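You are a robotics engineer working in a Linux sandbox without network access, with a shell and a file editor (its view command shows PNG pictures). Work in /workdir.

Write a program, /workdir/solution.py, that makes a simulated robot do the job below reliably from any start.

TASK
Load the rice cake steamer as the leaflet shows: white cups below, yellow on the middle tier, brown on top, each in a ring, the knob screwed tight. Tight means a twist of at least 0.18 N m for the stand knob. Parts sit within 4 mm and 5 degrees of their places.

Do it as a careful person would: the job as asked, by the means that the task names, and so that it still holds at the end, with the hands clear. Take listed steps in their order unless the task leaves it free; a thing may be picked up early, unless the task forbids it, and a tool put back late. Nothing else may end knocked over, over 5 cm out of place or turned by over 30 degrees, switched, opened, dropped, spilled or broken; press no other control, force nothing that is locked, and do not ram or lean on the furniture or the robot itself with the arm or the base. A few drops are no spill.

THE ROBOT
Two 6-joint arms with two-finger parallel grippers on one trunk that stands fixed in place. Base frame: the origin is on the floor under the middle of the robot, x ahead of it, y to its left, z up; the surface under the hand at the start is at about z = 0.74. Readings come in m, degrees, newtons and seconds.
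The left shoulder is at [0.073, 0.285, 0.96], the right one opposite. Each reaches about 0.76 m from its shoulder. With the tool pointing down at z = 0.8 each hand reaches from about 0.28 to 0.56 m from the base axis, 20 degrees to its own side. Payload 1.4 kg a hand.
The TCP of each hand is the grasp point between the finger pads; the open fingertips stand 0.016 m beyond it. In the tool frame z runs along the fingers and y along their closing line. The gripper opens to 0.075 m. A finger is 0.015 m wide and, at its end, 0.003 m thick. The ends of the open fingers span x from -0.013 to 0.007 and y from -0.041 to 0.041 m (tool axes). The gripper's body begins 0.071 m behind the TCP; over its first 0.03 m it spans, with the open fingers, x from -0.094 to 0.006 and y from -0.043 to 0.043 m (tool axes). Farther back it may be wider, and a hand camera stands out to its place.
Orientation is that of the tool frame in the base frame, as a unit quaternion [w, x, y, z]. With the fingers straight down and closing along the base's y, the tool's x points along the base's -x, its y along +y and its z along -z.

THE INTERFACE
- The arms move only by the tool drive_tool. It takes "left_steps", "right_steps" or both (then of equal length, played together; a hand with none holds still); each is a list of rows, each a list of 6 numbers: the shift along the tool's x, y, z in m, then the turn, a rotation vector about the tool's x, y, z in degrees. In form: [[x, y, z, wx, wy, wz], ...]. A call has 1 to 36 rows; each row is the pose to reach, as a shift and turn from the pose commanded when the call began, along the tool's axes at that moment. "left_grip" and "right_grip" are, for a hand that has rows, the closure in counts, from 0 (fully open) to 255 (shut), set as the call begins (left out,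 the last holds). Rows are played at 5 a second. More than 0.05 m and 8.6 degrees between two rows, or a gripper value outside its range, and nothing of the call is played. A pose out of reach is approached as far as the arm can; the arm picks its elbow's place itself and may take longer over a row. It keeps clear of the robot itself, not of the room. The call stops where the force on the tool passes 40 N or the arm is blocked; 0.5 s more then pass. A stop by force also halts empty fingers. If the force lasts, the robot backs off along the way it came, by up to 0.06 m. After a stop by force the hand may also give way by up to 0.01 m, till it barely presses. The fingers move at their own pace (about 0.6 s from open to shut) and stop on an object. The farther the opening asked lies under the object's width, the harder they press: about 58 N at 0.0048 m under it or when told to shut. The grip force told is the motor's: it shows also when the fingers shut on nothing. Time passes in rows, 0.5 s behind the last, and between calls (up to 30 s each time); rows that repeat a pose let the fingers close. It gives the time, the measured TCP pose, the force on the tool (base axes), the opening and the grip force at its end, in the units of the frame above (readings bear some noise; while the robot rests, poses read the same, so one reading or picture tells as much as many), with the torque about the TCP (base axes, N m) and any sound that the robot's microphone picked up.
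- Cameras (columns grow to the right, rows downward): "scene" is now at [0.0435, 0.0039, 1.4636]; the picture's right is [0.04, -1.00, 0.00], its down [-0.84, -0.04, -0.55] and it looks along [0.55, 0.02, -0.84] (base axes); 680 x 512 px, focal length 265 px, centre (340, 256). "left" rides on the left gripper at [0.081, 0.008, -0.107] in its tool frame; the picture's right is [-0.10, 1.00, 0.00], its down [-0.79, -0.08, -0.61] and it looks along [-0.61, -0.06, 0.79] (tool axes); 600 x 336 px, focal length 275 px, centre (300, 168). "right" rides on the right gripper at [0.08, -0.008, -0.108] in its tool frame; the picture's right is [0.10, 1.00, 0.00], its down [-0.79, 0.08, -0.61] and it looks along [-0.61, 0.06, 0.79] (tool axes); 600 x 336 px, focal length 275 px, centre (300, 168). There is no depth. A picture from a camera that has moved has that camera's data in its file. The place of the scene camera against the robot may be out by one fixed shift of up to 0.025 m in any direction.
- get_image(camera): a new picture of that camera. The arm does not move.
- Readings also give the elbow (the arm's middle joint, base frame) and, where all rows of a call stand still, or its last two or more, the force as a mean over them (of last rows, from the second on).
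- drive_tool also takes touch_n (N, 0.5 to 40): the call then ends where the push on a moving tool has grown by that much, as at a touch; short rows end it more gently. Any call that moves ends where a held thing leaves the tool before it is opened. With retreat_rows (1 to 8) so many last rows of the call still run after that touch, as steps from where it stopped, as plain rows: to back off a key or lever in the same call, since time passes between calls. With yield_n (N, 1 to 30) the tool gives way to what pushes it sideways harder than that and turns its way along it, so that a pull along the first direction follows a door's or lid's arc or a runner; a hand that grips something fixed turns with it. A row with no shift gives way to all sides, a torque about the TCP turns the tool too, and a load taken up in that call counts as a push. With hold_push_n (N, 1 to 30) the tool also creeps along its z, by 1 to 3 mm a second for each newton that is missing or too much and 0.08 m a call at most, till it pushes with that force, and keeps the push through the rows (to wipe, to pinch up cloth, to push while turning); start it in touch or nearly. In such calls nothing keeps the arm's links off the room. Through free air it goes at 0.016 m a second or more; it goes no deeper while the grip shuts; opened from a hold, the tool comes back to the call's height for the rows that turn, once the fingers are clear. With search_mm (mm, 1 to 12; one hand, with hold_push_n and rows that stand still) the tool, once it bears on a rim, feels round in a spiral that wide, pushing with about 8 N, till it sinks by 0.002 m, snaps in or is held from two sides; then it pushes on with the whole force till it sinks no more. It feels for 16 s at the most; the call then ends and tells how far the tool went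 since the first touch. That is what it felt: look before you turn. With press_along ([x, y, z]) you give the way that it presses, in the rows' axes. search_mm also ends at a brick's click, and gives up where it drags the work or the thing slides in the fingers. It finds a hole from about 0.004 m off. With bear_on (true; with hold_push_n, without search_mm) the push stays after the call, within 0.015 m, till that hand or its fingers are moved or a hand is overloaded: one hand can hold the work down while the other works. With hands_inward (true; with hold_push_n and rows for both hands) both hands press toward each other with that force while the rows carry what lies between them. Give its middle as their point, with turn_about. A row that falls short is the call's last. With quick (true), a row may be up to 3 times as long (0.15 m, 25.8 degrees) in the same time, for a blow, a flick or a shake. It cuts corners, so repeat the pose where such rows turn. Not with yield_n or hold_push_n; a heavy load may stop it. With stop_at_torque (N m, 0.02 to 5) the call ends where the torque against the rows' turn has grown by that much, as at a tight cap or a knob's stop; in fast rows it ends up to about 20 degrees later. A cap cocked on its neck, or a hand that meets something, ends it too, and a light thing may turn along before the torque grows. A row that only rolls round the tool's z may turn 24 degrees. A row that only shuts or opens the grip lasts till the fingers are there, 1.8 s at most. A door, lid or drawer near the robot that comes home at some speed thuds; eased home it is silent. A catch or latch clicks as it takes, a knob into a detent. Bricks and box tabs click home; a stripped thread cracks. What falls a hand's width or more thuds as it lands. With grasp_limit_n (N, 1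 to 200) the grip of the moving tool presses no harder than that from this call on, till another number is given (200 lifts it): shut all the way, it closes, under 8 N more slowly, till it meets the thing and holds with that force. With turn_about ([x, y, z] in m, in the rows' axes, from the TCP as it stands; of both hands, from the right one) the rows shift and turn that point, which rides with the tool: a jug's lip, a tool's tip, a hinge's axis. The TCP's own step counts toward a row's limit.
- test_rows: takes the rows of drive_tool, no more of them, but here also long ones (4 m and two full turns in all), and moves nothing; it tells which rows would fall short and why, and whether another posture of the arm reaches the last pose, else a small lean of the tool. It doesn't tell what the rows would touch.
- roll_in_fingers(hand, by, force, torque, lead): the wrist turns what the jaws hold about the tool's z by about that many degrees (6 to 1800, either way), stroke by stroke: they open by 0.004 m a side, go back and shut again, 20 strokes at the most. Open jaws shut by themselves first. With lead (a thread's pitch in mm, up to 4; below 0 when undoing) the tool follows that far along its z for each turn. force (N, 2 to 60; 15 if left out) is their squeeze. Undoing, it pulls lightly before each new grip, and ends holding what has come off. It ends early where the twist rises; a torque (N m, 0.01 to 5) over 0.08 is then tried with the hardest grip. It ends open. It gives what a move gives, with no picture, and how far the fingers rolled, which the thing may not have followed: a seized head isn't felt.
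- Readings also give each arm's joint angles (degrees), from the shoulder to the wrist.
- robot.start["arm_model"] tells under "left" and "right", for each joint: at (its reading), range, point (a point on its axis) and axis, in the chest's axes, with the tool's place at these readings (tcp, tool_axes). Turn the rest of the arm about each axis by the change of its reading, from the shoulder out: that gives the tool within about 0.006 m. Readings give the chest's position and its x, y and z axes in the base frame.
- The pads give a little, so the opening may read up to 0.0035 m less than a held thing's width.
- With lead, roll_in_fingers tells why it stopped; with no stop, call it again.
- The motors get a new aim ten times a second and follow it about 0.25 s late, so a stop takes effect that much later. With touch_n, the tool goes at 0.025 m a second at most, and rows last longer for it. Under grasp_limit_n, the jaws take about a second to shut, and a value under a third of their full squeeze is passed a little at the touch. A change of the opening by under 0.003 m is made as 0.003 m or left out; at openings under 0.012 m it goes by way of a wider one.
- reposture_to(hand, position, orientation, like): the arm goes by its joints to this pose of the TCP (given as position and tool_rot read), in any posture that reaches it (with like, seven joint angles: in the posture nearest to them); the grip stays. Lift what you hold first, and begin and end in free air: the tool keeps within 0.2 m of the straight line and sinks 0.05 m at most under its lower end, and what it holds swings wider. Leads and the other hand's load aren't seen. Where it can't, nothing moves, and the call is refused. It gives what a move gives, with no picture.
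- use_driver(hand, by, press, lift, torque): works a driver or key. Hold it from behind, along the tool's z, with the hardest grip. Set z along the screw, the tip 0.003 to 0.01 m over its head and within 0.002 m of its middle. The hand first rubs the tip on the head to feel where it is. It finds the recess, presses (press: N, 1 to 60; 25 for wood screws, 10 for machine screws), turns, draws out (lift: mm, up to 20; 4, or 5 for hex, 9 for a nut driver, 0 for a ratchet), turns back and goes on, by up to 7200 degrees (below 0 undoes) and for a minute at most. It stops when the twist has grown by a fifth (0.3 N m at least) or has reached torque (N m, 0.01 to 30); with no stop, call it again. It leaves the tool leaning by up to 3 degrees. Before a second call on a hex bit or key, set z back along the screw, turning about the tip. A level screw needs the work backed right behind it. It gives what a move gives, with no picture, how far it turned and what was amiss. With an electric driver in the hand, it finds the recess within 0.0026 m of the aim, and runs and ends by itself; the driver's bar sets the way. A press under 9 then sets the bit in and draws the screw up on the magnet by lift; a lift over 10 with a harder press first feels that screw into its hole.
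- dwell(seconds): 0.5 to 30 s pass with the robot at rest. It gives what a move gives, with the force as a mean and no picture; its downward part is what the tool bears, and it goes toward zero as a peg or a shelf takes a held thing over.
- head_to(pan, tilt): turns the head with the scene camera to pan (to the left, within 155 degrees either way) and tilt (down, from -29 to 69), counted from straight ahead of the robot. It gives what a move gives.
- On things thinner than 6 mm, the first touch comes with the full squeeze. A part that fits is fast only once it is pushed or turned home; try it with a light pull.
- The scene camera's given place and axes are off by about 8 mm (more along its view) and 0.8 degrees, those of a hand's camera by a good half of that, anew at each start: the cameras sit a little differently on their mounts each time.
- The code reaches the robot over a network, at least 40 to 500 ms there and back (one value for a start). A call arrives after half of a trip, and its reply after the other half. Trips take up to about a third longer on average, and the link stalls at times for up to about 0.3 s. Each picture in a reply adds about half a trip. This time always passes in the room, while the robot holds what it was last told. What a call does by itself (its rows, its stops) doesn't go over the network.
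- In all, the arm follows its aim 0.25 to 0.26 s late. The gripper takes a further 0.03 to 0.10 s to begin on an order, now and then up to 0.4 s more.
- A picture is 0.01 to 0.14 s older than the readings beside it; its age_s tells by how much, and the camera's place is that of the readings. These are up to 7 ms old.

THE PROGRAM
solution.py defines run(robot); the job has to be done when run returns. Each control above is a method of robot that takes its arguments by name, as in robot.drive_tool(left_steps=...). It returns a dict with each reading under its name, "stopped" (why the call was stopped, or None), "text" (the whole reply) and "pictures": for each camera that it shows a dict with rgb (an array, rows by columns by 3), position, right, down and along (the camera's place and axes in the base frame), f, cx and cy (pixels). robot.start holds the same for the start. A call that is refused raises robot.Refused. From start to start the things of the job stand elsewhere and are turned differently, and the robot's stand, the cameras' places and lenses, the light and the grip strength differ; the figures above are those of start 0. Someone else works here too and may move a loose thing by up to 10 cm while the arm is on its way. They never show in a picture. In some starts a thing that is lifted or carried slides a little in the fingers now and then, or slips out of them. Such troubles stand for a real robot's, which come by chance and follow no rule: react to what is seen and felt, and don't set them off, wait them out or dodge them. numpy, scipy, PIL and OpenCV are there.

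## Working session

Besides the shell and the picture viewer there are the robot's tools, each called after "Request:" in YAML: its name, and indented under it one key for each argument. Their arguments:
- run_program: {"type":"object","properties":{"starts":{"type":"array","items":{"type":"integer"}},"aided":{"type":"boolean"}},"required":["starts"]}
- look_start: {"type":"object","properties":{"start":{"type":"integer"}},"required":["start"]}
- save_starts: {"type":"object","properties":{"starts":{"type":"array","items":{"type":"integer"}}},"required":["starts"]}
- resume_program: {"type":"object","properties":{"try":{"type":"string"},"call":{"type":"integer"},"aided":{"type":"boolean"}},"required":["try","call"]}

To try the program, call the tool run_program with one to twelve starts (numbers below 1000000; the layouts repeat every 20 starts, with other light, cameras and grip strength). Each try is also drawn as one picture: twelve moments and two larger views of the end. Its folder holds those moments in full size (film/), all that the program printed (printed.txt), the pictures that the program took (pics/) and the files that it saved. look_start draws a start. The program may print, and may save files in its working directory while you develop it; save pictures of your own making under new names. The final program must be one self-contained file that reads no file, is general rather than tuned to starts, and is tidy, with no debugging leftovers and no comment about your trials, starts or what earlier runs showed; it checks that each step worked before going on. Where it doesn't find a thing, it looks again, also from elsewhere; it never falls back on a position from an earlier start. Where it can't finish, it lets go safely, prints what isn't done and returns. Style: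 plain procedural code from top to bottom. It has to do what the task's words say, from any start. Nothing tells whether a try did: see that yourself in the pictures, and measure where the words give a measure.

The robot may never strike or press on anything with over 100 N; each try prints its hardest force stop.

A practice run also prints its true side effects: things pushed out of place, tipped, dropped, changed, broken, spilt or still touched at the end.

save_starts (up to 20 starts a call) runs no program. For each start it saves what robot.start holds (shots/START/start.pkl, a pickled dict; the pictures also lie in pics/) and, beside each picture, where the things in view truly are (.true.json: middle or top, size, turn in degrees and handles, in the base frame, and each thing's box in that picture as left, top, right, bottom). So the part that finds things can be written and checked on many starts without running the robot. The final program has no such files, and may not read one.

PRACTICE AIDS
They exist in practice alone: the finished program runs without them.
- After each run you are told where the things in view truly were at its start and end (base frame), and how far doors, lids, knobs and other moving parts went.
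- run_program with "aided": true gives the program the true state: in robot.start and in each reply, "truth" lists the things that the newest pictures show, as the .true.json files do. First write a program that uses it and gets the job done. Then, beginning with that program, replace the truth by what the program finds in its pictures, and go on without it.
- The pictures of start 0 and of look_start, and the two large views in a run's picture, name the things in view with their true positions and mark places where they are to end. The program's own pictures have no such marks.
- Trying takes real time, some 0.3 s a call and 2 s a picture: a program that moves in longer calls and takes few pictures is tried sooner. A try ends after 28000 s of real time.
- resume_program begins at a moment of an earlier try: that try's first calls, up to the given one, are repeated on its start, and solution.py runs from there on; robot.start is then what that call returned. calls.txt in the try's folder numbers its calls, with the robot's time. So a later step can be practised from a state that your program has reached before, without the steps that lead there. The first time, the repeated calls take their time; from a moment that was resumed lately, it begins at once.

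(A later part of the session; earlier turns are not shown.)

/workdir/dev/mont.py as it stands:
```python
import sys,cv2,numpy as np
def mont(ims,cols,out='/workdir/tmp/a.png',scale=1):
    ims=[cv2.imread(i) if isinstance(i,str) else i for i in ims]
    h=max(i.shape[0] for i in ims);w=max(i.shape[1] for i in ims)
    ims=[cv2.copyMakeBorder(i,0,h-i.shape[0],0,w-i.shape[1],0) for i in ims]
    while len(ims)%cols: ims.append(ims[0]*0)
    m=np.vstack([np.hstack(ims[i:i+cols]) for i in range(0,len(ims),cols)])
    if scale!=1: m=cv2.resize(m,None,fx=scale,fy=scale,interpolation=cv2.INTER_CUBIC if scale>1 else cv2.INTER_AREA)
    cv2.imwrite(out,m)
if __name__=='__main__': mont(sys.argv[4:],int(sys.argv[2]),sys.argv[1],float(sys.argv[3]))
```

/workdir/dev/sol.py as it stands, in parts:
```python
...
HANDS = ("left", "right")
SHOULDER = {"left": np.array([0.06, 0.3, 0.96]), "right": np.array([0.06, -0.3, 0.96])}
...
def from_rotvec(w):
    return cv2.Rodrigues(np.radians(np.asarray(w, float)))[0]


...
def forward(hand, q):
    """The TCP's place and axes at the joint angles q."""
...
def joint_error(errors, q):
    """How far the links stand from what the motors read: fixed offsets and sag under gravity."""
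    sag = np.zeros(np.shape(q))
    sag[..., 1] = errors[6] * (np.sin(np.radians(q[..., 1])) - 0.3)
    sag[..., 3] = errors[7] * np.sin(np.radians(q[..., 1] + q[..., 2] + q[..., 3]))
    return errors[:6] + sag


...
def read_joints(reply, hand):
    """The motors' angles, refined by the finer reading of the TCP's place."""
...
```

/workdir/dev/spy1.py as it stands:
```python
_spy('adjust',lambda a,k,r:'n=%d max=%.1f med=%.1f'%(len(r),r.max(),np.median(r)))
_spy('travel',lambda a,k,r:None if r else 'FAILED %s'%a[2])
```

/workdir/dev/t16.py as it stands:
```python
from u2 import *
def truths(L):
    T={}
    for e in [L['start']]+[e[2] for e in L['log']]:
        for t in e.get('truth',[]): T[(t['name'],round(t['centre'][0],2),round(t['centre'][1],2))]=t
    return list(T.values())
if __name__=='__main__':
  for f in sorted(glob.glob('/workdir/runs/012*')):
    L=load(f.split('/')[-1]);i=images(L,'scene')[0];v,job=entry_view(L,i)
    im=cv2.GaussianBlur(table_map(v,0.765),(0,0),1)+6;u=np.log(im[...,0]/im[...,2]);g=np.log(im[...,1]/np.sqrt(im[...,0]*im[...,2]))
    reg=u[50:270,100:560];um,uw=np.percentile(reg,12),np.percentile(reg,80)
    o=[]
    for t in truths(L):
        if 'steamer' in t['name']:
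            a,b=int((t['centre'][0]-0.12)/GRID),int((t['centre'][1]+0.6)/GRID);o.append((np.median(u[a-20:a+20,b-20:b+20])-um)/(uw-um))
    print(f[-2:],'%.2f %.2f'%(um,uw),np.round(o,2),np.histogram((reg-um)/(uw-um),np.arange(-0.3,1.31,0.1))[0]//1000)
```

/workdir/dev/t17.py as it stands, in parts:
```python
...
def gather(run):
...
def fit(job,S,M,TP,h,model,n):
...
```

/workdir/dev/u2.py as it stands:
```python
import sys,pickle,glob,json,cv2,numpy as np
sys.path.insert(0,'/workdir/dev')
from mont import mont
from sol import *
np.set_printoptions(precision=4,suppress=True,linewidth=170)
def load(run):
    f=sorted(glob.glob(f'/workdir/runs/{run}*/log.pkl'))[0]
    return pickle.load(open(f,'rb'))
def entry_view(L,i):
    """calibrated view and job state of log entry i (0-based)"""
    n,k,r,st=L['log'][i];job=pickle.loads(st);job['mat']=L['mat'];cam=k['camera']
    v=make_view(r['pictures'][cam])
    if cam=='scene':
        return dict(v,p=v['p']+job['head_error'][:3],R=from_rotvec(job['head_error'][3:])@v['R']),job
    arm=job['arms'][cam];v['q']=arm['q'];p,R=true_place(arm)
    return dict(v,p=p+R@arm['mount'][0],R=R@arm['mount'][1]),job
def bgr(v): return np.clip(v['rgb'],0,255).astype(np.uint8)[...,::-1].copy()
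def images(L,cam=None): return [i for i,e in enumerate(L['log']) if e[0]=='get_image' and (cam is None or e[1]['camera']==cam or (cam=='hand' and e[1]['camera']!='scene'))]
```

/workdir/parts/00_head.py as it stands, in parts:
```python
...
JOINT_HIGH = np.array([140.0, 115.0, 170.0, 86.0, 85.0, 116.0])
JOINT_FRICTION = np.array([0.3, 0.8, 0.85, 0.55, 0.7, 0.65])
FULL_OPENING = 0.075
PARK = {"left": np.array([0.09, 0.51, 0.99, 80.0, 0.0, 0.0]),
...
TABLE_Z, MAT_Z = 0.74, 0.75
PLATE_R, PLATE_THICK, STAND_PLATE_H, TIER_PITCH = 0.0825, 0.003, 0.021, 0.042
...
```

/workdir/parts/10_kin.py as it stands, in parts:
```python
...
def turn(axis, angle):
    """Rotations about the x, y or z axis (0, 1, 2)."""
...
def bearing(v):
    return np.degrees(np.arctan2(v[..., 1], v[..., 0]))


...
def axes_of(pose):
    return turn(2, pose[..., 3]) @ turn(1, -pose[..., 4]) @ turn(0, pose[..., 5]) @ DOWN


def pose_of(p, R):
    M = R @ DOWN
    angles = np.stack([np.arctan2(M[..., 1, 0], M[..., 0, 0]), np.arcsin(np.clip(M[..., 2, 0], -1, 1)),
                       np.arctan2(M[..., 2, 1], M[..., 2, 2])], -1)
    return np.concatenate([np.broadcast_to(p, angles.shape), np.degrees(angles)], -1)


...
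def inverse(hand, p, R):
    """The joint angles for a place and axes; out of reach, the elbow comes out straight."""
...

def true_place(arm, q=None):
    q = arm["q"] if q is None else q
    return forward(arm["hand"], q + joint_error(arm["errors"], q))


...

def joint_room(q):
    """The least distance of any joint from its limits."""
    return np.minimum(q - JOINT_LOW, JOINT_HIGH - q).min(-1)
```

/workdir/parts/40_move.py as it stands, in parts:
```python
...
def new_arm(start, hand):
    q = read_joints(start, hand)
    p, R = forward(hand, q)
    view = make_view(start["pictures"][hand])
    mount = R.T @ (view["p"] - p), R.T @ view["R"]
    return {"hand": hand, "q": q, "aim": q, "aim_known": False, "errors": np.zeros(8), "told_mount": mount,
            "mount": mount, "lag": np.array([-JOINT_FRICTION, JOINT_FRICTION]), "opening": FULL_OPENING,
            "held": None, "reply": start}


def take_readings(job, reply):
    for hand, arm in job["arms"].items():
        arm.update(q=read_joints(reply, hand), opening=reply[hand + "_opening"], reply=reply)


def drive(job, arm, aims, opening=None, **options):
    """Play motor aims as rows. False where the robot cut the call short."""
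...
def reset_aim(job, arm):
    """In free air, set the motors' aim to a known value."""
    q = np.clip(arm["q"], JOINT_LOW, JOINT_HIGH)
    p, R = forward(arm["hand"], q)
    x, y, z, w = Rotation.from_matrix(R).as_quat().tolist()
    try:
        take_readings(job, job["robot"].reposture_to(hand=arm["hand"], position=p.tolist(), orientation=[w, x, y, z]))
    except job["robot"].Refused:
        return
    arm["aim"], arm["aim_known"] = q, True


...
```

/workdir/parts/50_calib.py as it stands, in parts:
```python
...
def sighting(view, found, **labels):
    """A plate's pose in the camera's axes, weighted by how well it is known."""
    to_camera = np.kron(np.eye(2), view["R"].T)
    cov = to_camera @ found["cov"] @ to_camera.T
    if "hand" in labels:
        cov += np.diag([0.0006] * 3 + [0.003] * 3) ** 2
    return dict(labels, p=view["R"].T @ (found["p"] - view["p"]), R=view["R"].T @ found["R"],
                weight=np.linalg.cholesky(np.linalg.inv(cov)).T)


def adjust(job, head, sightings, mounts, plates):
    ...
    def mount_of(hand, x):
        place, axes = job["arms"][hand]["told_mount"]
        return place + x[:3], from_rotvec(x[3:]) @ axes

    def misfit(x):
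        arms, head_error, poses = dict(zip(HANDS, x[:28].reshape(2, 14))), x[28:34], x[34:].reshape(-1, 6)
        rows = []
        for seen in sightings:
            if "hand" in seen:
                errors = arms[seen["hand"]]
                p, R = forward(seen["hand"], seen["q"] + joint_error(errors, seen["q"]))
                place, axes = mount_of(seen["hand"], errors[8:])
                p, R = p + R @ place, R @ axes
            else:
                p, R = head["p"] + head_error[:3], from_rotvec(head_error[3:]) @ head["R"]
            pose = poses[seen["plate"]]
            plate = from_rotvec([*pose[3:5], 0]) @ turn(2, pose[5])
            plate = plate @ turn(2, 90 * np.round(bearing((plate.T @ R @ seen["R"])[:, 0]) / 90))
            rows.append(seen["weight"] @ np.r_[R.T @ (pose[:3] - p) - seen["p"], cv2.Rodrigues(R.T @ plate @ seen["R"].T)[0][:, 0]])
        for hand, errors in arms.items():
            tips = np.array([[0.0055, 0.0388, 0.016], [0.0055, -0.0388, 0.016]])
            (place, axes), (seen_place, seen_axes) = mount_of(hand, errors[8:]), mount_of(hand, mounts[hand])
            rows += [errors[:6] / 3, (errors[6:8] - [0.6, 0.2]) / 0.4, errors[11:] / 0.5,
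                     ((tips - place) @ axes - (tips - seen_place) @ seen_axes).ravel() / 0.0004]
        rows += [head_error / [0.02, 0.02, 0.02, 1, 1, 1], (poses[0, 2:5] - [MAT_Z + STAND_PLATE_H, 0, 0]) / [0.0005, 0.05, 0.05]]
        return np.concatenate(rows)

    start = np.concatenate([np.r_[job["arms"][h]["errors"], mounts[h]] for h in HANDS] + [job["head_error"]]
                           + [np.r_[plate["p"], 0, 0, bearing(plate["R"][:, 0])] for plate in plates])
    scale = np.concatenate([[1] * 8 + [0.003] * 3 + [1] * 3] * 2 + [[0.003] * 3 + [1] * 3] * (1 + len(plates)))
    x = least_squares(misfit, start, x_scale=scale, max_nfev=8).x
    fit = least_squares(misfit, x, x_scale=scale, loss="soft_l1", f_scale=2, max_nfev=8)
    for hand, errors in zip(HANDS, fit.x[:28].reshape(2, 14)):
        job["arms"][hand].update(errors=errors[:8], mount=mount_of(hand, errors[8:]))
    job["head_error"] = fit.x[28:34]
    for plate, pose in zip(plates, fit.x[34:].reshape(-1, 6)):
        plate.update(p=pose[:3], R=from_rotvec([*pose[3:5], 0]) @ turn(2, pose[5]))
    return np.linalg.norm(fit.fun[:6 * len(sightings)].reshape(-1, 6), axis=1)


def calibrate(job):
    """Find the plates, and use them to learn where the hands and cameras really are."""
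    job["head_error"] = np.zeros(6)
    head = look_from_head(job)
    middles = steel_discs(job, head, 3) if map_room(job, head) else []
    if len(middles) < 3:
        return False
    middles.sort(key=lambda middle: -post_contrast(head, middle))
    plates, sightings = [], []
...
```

```bash
cd /workdir/dev; cat > t18.py <<'E'
from t17 import *
def m_all(h,x,s):
    p,R=forward(h,s['q']+joint_error(x,s['q'])+x[13:19]*s['dq']);B=from_rotvec([x[8],x[9],0]);return SHOULDER[h]+B@(p-SHOULDER[h])+x[10:13]/1000,B@R
for run in ('014_start35','014_start22','014_start28'):
    job,S,M,TP=gather(run);L=load(run)
    for h in HANDS:
        x,r,c,s=fit(job,S,M,TP,h,m_all,19);print(run[-2:],h[0],len(r),'%.0f'%c,np.sqrt((r**2).mean(0)).round(2),x[6:19].round(1),x[19:25].round(2),'mount',(x[:3]-M[h][:3]*1000).round(1),x[3:6].round(1))
        q0=read_joints(L['start'],h);o=[]
        for q in (q0,[0,0,105,75,0,0],[0,30,90,60,0,0],[0,50,55,75,0,0]):
            q=np.array(q,float);o.append((1000*(m_all(h,x[6:],dict(q=q,dq=0*q))[0]-forward(h,q)[0])).round(1))
        print('      ',q0.round(),*o)
E
python3 t18.py
```

```text
35 l 35 35 [0.43 0.49 0.36 0.09 0.11 0.06] [ 0.5  0.2 -0.4  0.3 -2.2  6.3  0.5  0.7  0.2 -0.5 -0.6  7.1 -4.5] [-0.43 -0.05  0.02 -0.02 -0.21 -0.1 ] mount [-0.5  0.3 -2.3] [ 0.4 -0.1 -0.2]
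       [-45.  18.  82.  80.   0.  44.] [-2.4 -1.  -1.3] [ 0.3 -2.2 -0.6] [ 1.3 -0.8 -1.2] [ 0.6 -0.  -1.9]
35 r 25 36 [0.61 0.6  0.31 0.1  0.08 0.06] [  0.1   0.   -1.1  -5.5   0.5   2.7   0.7   1.2  -0.3  -0.4 -27.   -2.8  -2.1] [-0.53 -0.02  0.02  0.05 -0.11 -0.08] mount [-0.2 -0.  -0.6] [-0.   0.2  0. ]
       [ 12.   8.  94.  78.   0. -12.] [-0.3  3.2  0.8] [ 1.  -2.9  1.8] [ 2.7 -3.3  0.6] [ 1.2 -3.2 -0.3]
22 l 38 34 [0.48 0.47 0.38 0.1  0.09 0.07] [-1.2  0.7  0.5 -1.9  3.5 -1.4  0.3  0.6 -0.  -1.1 -6.2 -3.2 -1.4] [-0.62 -0.08 -0.05 -0.13 -0.16 -0.13] mount [-0.5 -0.3 -2. ] [ 0.1 -0.   0.1]
       [-46.  20.  79.  81.   1.  45.] [-0.1 -4.1 -5.1] [-0.3  3.3 -1.7] [-0.1  0.8 -1.3] [ 0.2 -0.9 -1.4]
22 r 25 22 [0.44 0.53 0.31 0.09 0.07 0.09] [-0.4 -0.  -0.3  4.2  1.1 -0.1  0.4  0.9 -0.8 -0.3 16.1 -1.8 -5.3] [-0.56 -0.06 -0.01 -0.08 -0.12 -0.15] mount [ 0.2  0.2 -0.5] [ 0.4 -0.3 -0.1]
       [ 10.  14.  87.  78.   1. -10.] [-0.5 -3.   0.4] [-0.6  0.3  1. ] [ 0.2 -1.8  0.9] [-0.2 -2.2  0.6]
28 l 40 38 [0.39 0.54 0.23 0.12 0.11 0.08] [-0.2  0.1  0.2 -0.7  0.7  2.2  0.3  0.5  0.  -0.6 -2.4  0.7 -3.2] [-0.48 -0.08 -0.07 -0.1  -0.15 -0.08] mount [-0.2 -0.1 -3.3] [-0.1  0.1  0.1]
       [-44.  17.  83.  79.   0.  44.] [-0.2 -1.8 -3.4] [-0.2  0.4 -2.3] [ 0.3 -0.  -2.1] [ 0.3 -0.3 -2.3]
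28 r 40 27 [0.4  0.98 0.44 0.09 0.11 0.1 ] [-0.4  0.4 -0.3  2.1  1.4  0.7  0.3  0.5 -0.5 -0.6  5.9 -1.4 -3.6] [-0.45 -0.04 -0.   -0.01 -0.09 -0.1 ] mount [-0.2 -0.3 -1.1] [-0.   0.   0.1]
       [ 2. 12. 90. 78.  0. -2.] [-1.5  0.2  0.7] [-1.4  0.8  0.7] [-0.6 -0.9  0.5] [-1.1 -1.3  0.3]
```

```bash
cd /workdir; python3 - <<'E'
s=open('parts/00_head.py').read()
s=s.replace('''JOINT_FRICTION = np.array([0.3, 0.8, 0.85, 0.55, 0.7, 0.65])
''','''JOINT_FRICTION = np.array([0.42, 1.0, 0.85, 0.55, 0.75, 0.7])
JOINT_GIVE = np.array([0.5, 0.06, 0.02, 0.06, 0.14, 0.1])
''')
open('parts/00_head.py','w').write(s)
s=open('parts/10_kin.py').read()
old=s[s.index('def true_place'):s.index('def joint_room')]
new='''def real_forward(hand, errors, q):
    """As forward, with the joints' errors and the tilt and shift of the arm's foot."""
    p, R = forward(hand, q + joint_error(errors, q))
    foot = from_rotvec([*errors[8:10], 0])
    return SHOULDER[hand] + errors[10:13] + (p - SHOULDER[hand]) @ foot.T, foot @ R


def true_place(arm, q=None):
    return real_forward(arm["hand"], arm["errors"], arm["q"] if q is None else q)


def true_pose(arm):
    return pose_of(*true_place(arm))


def joints_for(arm, pose):
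    """The joint angles that bring the real hand to a pose."""
    hand, errors = arm["hand"], arm["errors"]
    foot = from_rotvec([*errors[8:10], 0])
    q = inverse(hand, SHOULDER[hand] + (pose[..., :3] - SHOULDER[hand] - errors[10:13]) @ foot, foot.T @ axes_of(pose))
    return q - joint_error(errors, q - joint_error(errors, q))


'''
s=s.replace(old,new)
open('parts/10_kin.py','w').write(s)
s=open('parts/40_move.py').read()
s=s.replace('"errors": np.zeros(8)','"errors": np.zeros(13)')
s=s.replace('''        arm.update(q=read_joints(reply, hand), opening=reply[hand + "_opening"], reply=reply)
''','''        q = read_joints(reply, hand)
        arm["aim"] = arm["aim"] if arm["aim_known"] else q
        arm.update(q=q - JOINT_GIVE * (arm["aim"] - q), opening=reply[hand + "_opening"], reply=reply)
''')
s=s.replace('''        take_readings(job, reply)
        arm["aim"] = last
        if reply["stopped"] or "as far as the arm can" in reply["text"]:
            arm["aim"], arm["aim_known"] = arm["q"], False
            return False
''','''        cut_short = reply["stopped"] or "as far as the arm can" in reply["text"]
        arm.update(aim=last, aim_known=arm["aim_known"] and not cut_short)
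        take_readings(job, reply)
        if cut_short:
            return False
''')
s=s.replace('''        take_readings(job, job["robot"].reposture_to(hand=arm["hand"], position=p.tolist(), orientation=[w, x, y, z]))
    except job["robot"].Refused:
        return
    arm["aim"], arm["aim_known"] = q, True
''','''        reply = job["robot"].reposture_to(hand=arm["hand"], position=p.tolist(), orientation=[w, x, y, z])
    except job["robot"].Refused:
        return
    arm.update(aim=q, aim_known=not reply["stopped"])
    take_readings(job, reply)
''')
open('parts/40_move.py','w').write(s)
s=open('parts/50_calib.py').read()
old=s[s.index('    def misfit(x):'):s.index('def calibrate')]
new='''    def misfit(x):
        arms, head_error, poses = dict(zip(HANDS, x[:38].reshape(2, 19))), x[38:44], x[44:].reshape(-1, 6)
        rows = []
        for seen in sightings:
            if "hand" in seen:
                p, R = real_forward(seen["hand"], arms[seen["hand"]], seen["q"])
                place, axes = mount_of(seen["hand"], arms[seen["hand"]][13:])
                p, R = p + R @ place, R @ axes
            else:
                p, R = head["p"] + head_error[:3], from_rotvec(head_error[3:]) @ head["R"]
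            pose = poses[seen["plate"]]
            plate = from_rotvec([*pose[3:5], 0]) @ turn(2, pose[5])
            plate = plate @ turn(2, 90 * np.round(bearing((plate.T @ R @ seen["R"])[:, 0]) / 90))
            rows.append(seen["weight"] @ np.r_[R.T @ (pose[:3] - p) - seen["p"], cv2.Rodrigues(R.T @ plate @ seen["R"].T)[0][:, 0]])
        for hand, errors in arms.items():
            tips, ahead = np.array([[0.0055, 0.0388, 0.016], [0.0055, -0.0388, 0.016]]), np.array([0.0, 30, 90, 60, 0, 0])
            (place, axes), (seen_place, seen_axes) = mount_of(hand, errors[13:]), mount_of(hand, mounts[hand])
            rows += [(errors[:10] - [0, 0, 0, 0, 0, 0, 0.45, 0.7, 0, 0]) / [1, 0.8, 1, 4, 4, 4, 0.2, 0.3, 0.7, 0.7], errors[16:] / 0.4,
                     (real_forward(hand, errors, ahead)[0] - forward(hand, ahead)[0]) / 0.003,
                     ((tips - place) @ axes - (tips - seen_place) @ seen_axes).ravel() / 0.0004]
        rows += [head_error / [0.015, 0.015, 0.015, 0.7, 0.7, 0.7],
                 (poses[0, 2:5] - [MAT_Z + STAND_PLATE_H, 0, 0]) / [0.0005, 0.05, 0.05]]
        return np.concatenate(rows)

    start = np.concatenate([np.r_[job["arms"][h]["errors"], mounts[h]] for h in HANDS] + [job["head_error"]]
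                           + [np.r_[plate["p"], 0, 0, bearing(plate["R"][:, 0])] for plate in plates])
    scale = np.concatenate([[1] * 10 + [0.003] * 6 + [1] * 3] * 2 + [[0.003] * 3 + [1] * 3] * (1 + len(plates)))
    x = least_squares(misfit, start, x_scale=scale, max_nfev=8).x
    fit = least_squares(misfit, x, x_scale=scale, loss="soft_l1", f_scale=2, max_nfev=8)
    for hand, errors in zip(HANDS, fit.x[:38].reshape(2, 19)):
        job["arms"][hand].update(errors=errors[:13], mount=mount_of(hand, errors[13:]))
    job["head_error"] = fit.x[38:44]
    for plate, pose in zip(plates, fit.x[44:].reshape(-1, 6)):
        plate.update(p=pose[:3], R=from_rotvec([*pose[3:5], 0]) @ turn(2, pose[5]))
    return np.linalg.norm(fit.fun[:6 * len(sightings)].reshape(-1, 6), axis=1)


'''
s=s.replace(old,new)
s=s.replace("[0.0006] * 3 + [0.003] * 3","[0.0005] * 3 + [0.002] * 3")
open('parts/50_calib.py','w').write(s)
E
./build.sh dev/spy1.py dev/truthlib.py dev/e4.py
```

```text
(no output)
```

Request:
run_program:
  starts: [35]
  aided: true

```text
start 35: the program ran to its end; ended at 193 s after 92 calls; force stops 0; side effects: none; picture: runs/015_start35/film.png
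truly, at the start (base frame, m): steamer stand middle [0.507, 0.059, 0.829], turned -88.0 degrees; white batter cup middle [0.402, -0.249, 0.764], turned 92.0 degrees; white batter cup middle [0.35, 0.083, 0.764], turned 174.0 degrees; white batter cup middle [0.589, -0.163, 0.764], turned 92.0 degrees; white batter cup middle [0.592, -0.243, 0.764], turned 92.0 degrees; steamer tier middle [0.556, 0.261, 0.771], turned -68.0 degrees; yellow batter cup middle [0.577, -0.33, 0.764], turned -144.0 degrees; yellow batter cup middle [0.499, -0.326, 0.764], turned 92.0 degrees; yellow batter cup middle [0.494, -0.166, 0.764], turned 92.0 degrees; yellow batter cup middle [0.484, -0.263, 0.764], turned -93.0 degrees; steamer tier middle [0.402, 0.391, 0.771], turned -48.0 degrees; brown batter cup middle [0.404, -0.329, 0.764], turned 92.0 degrees; brown batter cup middle [0.518, -0.092, 0.764], turned 23.0 degrees; brown batter cup middle [0.679, -0.272, 0.76], turned 123.0 degrees; brown batter cup middle [0.399, -0.169, 0.764], turned 92.0 degrees; stand knob middle [0.378, 0.183, 0.762], turned 1.0 degrees
truly, at the end (base frame, m): steamer stand middle [0.507, 0.059, 0.829], turned -88.0 degrees; white batter cup middle [0.39, -0.254, 0.764], turned 160.0 degrees; white batter cup middle [0.35, 0.083, 0.764], turned 174.0 degrees; white batter cup middle [0.589, -0.163, 0.764], turned 92.0 degrees; white batter cup middle [0.592, -0.243, 0.764], turned 92.0 degrees; steamer tier middle [0.556, 0.261, 0.771], turned -68.0 degrees; yellow batter cup middle [0.577, -0.33, 0.764], turned -144.0 degrees; yellow batter cup middle [0.499, -0.326, 0.764], turned 92.0 degrees; yellow batter cup middle [0.494, -0.166, 0.764], turned 92.0 degrees; yellow batter cup middle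 [0.487, -0.261, 0.764], turned -93.0 degrees; steamer tier middle [0.402, 0.391, 0.771], turned -48.0 degrees; brown batter cup middle [0.395, -0.418, 0.754], turned -21.0 degrees; brown batter cup middle [0.518, -0.092, 0.764], turned 23.0 degrees; brown batter cup middle [0.679, -0.272, 0.76], turned 123.0 degrees; brown batter cup middle [0.399, -0.169, 0.764], turned 92.0 degrees; stand knob middle [0.378, 0.183, 0.762], turned 1.0 degrees
  [43] adjust n=22 max=2.6 med=1.0 (1.5s)
calibrated True
gauge rot 0.19 shift (-2+3.4j) resid [0.3 0.3 0.4]
```

```bash
cd /workdir/dev; cat > t12.py <<'E'
from u2 import *
L=load(sys.argv[1]);im=images(L,'hand');im=[i for i in im if int(sys.argv[2])<i<int(sys.argv[3])]
ims=[]
for i in im:
    a=bgr(entry_view(L,i)[0]);cv2.putText(a,str(i),(5,25),0,0.9,(0,255,0),2);ims.append(a)
mont(ims,3,scale=float(sys.argv[4]) if len(sys.argv)>4 else 0.7)
E
python3 t12.py 015 43 200; python3 - <<'E'
from u2 import *
L=load('015');last={}
for i,e in enumerate(L['log']):
    r=e[2]
    if i>43 and e[0]=='drive_tool': print(i,r['time_s'],r['right_position'],r['right_opening'],r['right_finger_force'],end=' | ')
    for t in r.get('truth',[]):
        if i>43 and 'cup' in t['name'] and t['centre'][0]<0.41 and t['centre'][1]<-0.2:
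            k=t['name']
            if last.get(k)!=t['centre']: print('\n',i,k,t['centre'],t['yaw'],t.get('tilt'))
            last[k]=t['centre']
E
```

```text
 44 white batter cup [0.402, -0.249, 0.764] 92.0 0

 44 brown batter cup [0.404, -0.329, 0.764] 92.0 0
47 97.2 [0.4599, -0.2467, 0.8292] 0.0701 0.0 | 48 100.0 [0.3959, -0.2625, 0.8227] 0.0701 0.1 | 51 104.1 [0.4013, -0.259, 0.783] 0.0701 0.0 | 
 51 white batter cup [0.384, -0.274, 0.764] 94.0 0
52 110.9 [0.4004, -0.2592, 0.7816] 0.0 26.9 | 
 52 white batter cup [0.398, -0.284, 0.764] 78.0 0

 52 brown batter cup [0.405, -0.331, 0.764] 92.0 0
53 113.2 [0.4021, -0.2606, 0.8223] 0.0 27.3 | 
 53 white batter cup [0.398, -0.286, 0.764] 80.0 0

 53 brown batter cup [0.405, -0.333, 0.764] 91.0 0
56 117.2 [0.3998, -0.2648, 0.7952] 0.0 27.3 | 
 56 white batter cup [0.399, -0.289, 0.764] 80.0 0

 56 brown batter cup [0.405, -0.335, 0.764] 90.0 0
57 119.1 [0.4001, -0.2648, 0.7834] 0.0699 0.1 | 
 57 white batter cup [0.407, -0.289, 0.764] 75.0 0

 57 brown batter cup [0.406, -0.338, 0.764] 90.0 0
58 121.3 [0.4031, -0.2603, 0.8232] 0.0699 0.1 | 59 125.8 [0.463, -0.2552, 0.829] 0.0699 0.0 | 60 128.9 [0.4839, -0.258, 0.8182] 0.0699 0.0 | 63 132.9 [0.4833, -0.2554, 0.7773] 0.0699 0.0 | 64 136.8 [0.4825, -0.2554, 0.7751] 0.046 12.2 | 65 139.1 [0.4811, -0.2556, 0.8122] 0.046 12.6 | 68 143.1 [0.4829, -0.2545, 0.7759] 0.046 12.5 | 69 144.7 [0.4831, -0.2544, 0.7757] 0.0701 0.0 | 70 146.9 [0.4826, -0.2572, 0.8148] 0.0701 0.0 | 71 150.9 [0.3963, -0.3193, 0.8192] 0.0701 0.0 | 74 155.2 [0.3905, -0.3183, 0.7945] 0.0702 1.1 | 
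 74 brown batter cup [0.405, -0.338, 0.765] 90.0 2
75 162.2 [0.3937, -0.3166, 0.7732] 0.0 17.6 | 
 75 white batter cup [0.391, -0.289, 0.764] 156.0 0

 75 brown batter cup [0.404, -0.341, 0.77] -6.0 79
76 164.6 [0.3977, -0.3191, 0.8148] 0.0 17.7 | 82 172.5 [0.3966, -0.3187, 0.7759] 0.0 17.3 | 83 174.3 [0.396, -0.3185, 0.7752] 0.0698 0.1 | 
 83 white batter cup [0.39, -0.254, 0.764] 160.0 0

 83 brown batter cup [0.395, -0.418, 0.754] -21.0 0
84 176.5 [0.3963, -0.3204, 0.8145] 0.0698 0.1 | 85 179.5 [0.2495, -0.3578, 0.9851] 0.0698 0.1 | 86 183.5 [0.2496, -0.3581, 0.9855] 0.0698 0.1 | 87 185.2 [0.2498, -0.3583, 0.9857] 0.0698 0.1 | 90 191.2 [0.2501, -0.3586, 0.9861] 0.0698 0.0 | 91 192.6 [0.2502, -0.3586, 0.9862] 0.0698 0.0 | 
```

View /workdir/tmp/a.png

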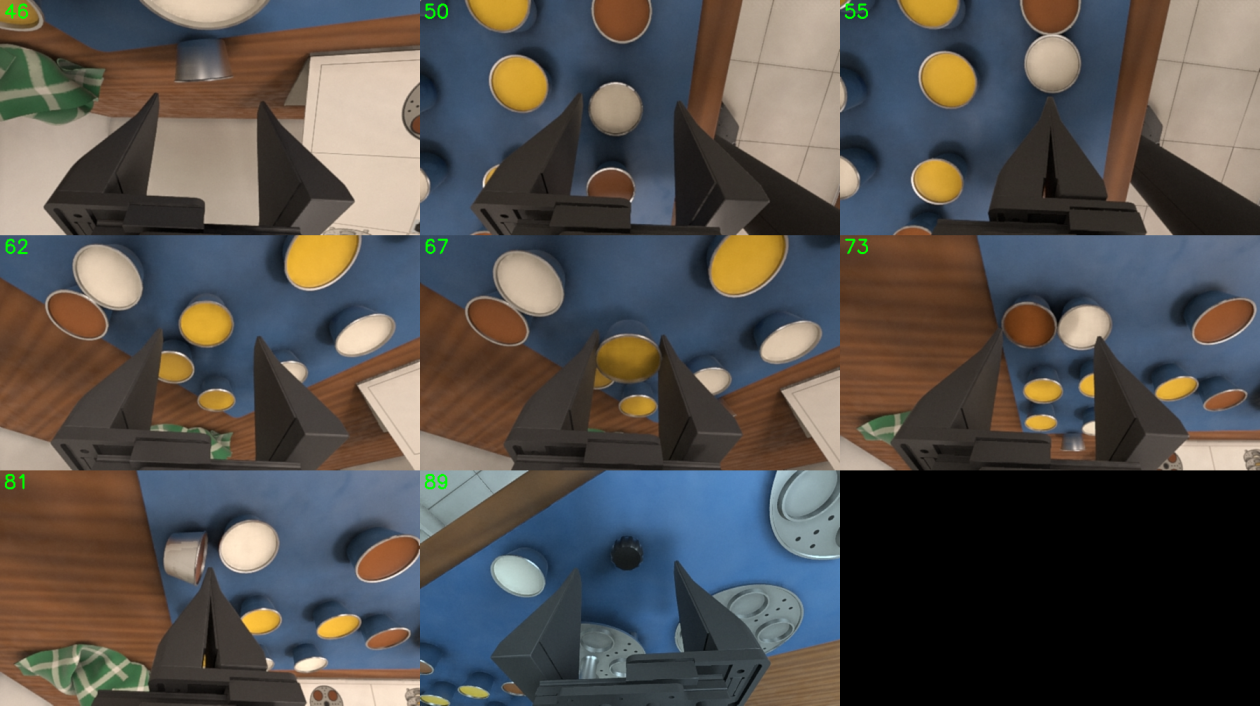

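```bash
cd /workdir; ls; ls parts dev runs; wc -l parts/*.py; cat build.sh; cat parts/00_head.py parts/10_kin.py
```

```text
build.sh
dev
parts
pics
runs
shots
solution.py
start0
tmp
dev:
e1.py
e2.py
e3.py
e4.py
e5.py
e6.py
explib.py
explore_all.py
fitpat.py
kin.py
kin2.py
layouts.py
mont.py
sol.py
spy1.py
t1.py
t10.py
t11.py
t12.py
t13.py
t14.py
t15.py
t16.py
t17.py
t18.py
t2.py
t3.py
t4.py
t5.py
t6.py
t7.py
t8.py
t9.py
truthlib.py
u2.py
util.py
vis0.py
wrap.py

parts:
00_head.py
10_kin.py
20_cam.py
30_space.py
40_move.py
50_calib.py
60_plan.py
90_run.py

runs:
002_start1
003_start2
004_start2
005_start2
006_start0
006_start1
006_start2
006_start3
007_start0
008_start1
009_start1
010_start1
011_start2
012_start22
012_start23
012_start25
012_start26
012_start28
012_start30
012_start32
012_start33
012_start34
012_start35
012_start36
012_start39
013_start35
014_start22
014_start28
014_start35
015_start35
   43 parts/00_head.py
  115 parts/10_kin.py
  181 parts/20_cam.py
  140 parts/30_space.py
  146 parts/40_move.py
  172 parts/50_calib.py
   36 parts/60_plan.py
   15 parts/90_run.py
  848 total
#!/bin/bash
# build.sh [dev files...] : with arguments, appends the development wrapper
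cd /workdir; cat parts/*.py > dev/sol.py
if [ $# -gt 0 ]; then cat dev/sol.py dev/wrap.py "$@" > solution.py; else cp dev/sol.py solution.py; fi
python3 -c "import ast;ast.parse(open('/workdir/solution.py').read())"
"""Load the rice cake steamer: white cups, tier, yellow cups, tier, brown cups, knob.

Lengths are in metres and angles in degrees. A pose is [x, y, z, heading, tilt, side]:
at zero angles the fingers point down and the hand's camera is on the robot's side.
"""
import cv2
import numpy as np
from scipy import ndimage
from scipy.optimize import least_squares, minimize
from scipy.spatial.transform import Rotation

# The robot.
HANDS = ("left", "right")
SHOULDER = {"left": np.array([0.06, 0.3, 0.96]), "right": np.array([0.06, -0.3, 0.96])}
UPPER_ARM, FOREARM, WRIST_LINK = 0.264, np.array([0.245, 0.0, 0.06]), 0.074
WRIST_TO_TCP = np.array([0.044, 0.0, 0.1664])
JOINT_LOW = np.array([-140.0, -85.0, 24.0, -86.0, -85.0, -116.0])
JOINT_HIGH = np.array([140.0, 115.0, 170.0, 86.0, 85.0, 116.0])
JOINT_FRICTION = np.array([0.42, 1.0, 0.85, 0.55, 0.75, 0.7])
JOINT_GIVE = np.array([0.5, 0.06, 0.02, 0.06, 0.14, 0.1])
FULL_OPENING = 0.075
PARK = {"left": np.array([0.09, 0.51, 0.99, 80.0, 0.0, 0.0]),
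        "right": np.array([0.25, -0.37, 0.99, -10.0, 0.0, 0.0])}
DOWN = np.diag([-1.0, 1.0, -1.0])
UP = np.array([0.0, 0.0, 1.0])

# The parts. A plate's heights count from its upper face.
TABLE_Z, MAT_Z = 0.74, 0.75
PLATE_R, PLATE_THICK, STAND_PLATE_H, TIER_PITCH = 0.0825, 0.003, 0.021, 0.042
SLEEVE_R, SLEEVE_H, POST_R, POST_H = 0.011, 0.039, 0.004, 0.138
RING_AT, RING_H = 0.052, 0.004
CUP_R, CUP_H = 0.024, 0.028
KNOB_R, KNOB_H = 0.015, 0.025
HOLES = np.array([[r * np.cos(np.radians(a + 90 * k)), r * np.sin(np.radians(a + 90 * k)), 0.0]
                  for k in range(4)
                  for r, a in ((0.030, 0), (0.044, 0), (0.058, 0), (0.070, 8), (0.070, -8))])
COLOURS = ("white", "yellow", "brown")

# The grid on which the table is mapped.
GRID = 0.002
GRID_X, GRID_Y = np.arange(0.12, 0.9, GRID), np.arange(-0.6, 0.86, GRID)


# ---------------------------------------------------------------- geometry

def turn(axis, angle):
    """Rotations about the x, y or z axis (0, 1, 2)."""
    c, s = np.cos(np.radians(angle)), np.sin(np.radians(angle))
    R = np.zeros(np.shape(angle) + (3, 3))
    i, j = (axis + 1) % 3, (axis + 2) % 3
    R[..., axis, axis] = 1
    R[..., i, i] = R[..., j, j] = c
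    R[..., j, i], R[..., i, j] = s, -s
    return R


def from_rotvec(w):
    return cv2.Rodrigues(np.radians(np.asarray(w, float)))[0]


def to_rotvec(R):
    return Rotation.from_matrix(R).as_rotvec(degrees=True)


def wrap(angle, period=360.0):
    return (angle + period / 2) % period - period / 2


def bearing(v):
    return np.degrees(np.arctan2(v[..., 1], v[..., 0]))


def lean(R):
    """The angle between a thing's own axis and the vertical."""
    return float(np.degrees(np.arccos(np.clip(R[2, 2], -1, 1))))


def flat_distance(a, b):
    return float(np.hypot(a[0] - b[0], a[1] - b[1]))


def axes_of(pose):
    return turn(2, pose[..., 3]) @ turn(1, -pose[..., 4]) @ turn(0, pose[..., 5]) @ DOWN


def pose_of(p, R):
    M = R @ DOWN
    angles = np.stack([np.arctan2(M[..., 1, 0], M[..., 0, 0]), np.arcsin(np.clip(M[..., 2, 0], -1, 1)),
                       np.arctan2(M[..., 2, 1], M[..., 2, 2])], -1)
    return np.concatenate([np.broadcast_to(p, angles.shape), np.degrees(angles)], -1)


def raised(pose, height):
    return pose + np.array([0, 0, height, 0, 0, 0])


def forward(hand, q):
    """The TCP's place and axes at the joint angles q."""
    swing, upper = turn(2, q[..., 0]), turn(1, q[..., 1])
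    fore, link = turn(1, q[..., 1] + q[..., 2] - 90), turn(1, q[..., 1] + q[..., 2] + q[..., 3] - 180)
    wrist = np.array([0.02, 0, 0]) + upper @ (UP * UPPER_ARM) + fore @ FOREARM - link @ (UP * WRIST_LINK)
    R = swing @ link @ turn(0, q[..., 4]) @ turn(2, q[..., 5]) @ DOWN
    return SHOULDER[hand] + (swing @ wrist[..., None])[..., 0] + R @ WRIST_TO_TCP, R


def inverse(hand, p, R):
    """The joint angles for a place and axes; out of reach, the elbow comes out straight."""
    wrist = p - R @ WRIST_TO_TCP - SHOULDER[hand]
    swing = bearing(wrist)
    M = turn(2, -swing) @ R @ DOWN
    pitch = np.arctan2(M[..., 0, 2], M[..., 2, 2])
    r = np.hypot(wrist[..., 0], wrist[..., 1]) - 0.02 + WRIST_LINK * np.sin(pitch)
    z = wrist[..., 2] + WRIST_LINK * np.cos(pitch)
    fore = np.linalg.norm(FOREARM)
    bend = np.arccos(np.clip((r * r + z * z - UPPER_ARM ** 2 - fore ** 2) / (2 * UPPER_ARM * fore), -1, 1))
    shoulder = np.arctan2(r, z) - np.arctan2(fore * np.sin(bend), UPPER_ARM + fore * np.cos(bend))
    elbow = bend + np.arctan2(FOREARM[2], FOREARM[0])
    return np.degrees(np.stack([np.radians(swing), shoulder, elbow, pitch + np.pi - shoulder - elbow,
                                -np.arcsin(np.clip(M[..., 1, 2], -1, 1)),
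                                np.arctan2(M[..., 1, 0], M[..., 1, 1])], -1))


def joint_error(errors, q):
    """How far the links stand from what the motors read: fixed offsets and sag under gravity."""
    sag = np.zeros(np.shape(q))
    sag[..., 1] = errors[6] * (np.sin(np.radians(q[..., 1])) - 0.3)
    sag[..., 3] = errors[7] * np.sin(np.radians(q[..., 1] + q[..., 2] + q[..., 3]))
    return errors[:6] + sag


def real_forward(hand, errors, q):
    """As forward, with the joints' errors and the tilt and shift of the arm's foot."""
    p, R = forward(hand, q + joint_error(errors, q))
    foot = from_rotvec([*errors[8:10], 0])
    return SHOULDER[hand] + errors[10:13] + (p - SHOULDER[hand]) @ foot.T, foot @ R


def true_place(arm, q=None):
    return real_forward(arm["hand"], arm["errors"], arm["q"] if q is None else q)


def true_pose(arm):
    return pose_of(*true_place(arm))


def joints_for(arm, pose):
    """The joint angles that bring the real hand to a pose."""
    hand, errors = arm["hand"], arm["errors"]
    foot = from_rotvec([*errors[8:10], 0])
    q = inverse(hand, SHOULDER[hand] + (pose[..., :3] - SHOULDER[hand] - errors[10:13]) @ foot, foot.T @ axes_of(pose))
    return q - joint_error(errors, q - joint_error(errors, q))


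def joint_room(q):
    """The least distance of any joint from its limits."""
    return np.minimum(q - JOINT_LOW, JOINT_HIGH - q).min(-1)
```

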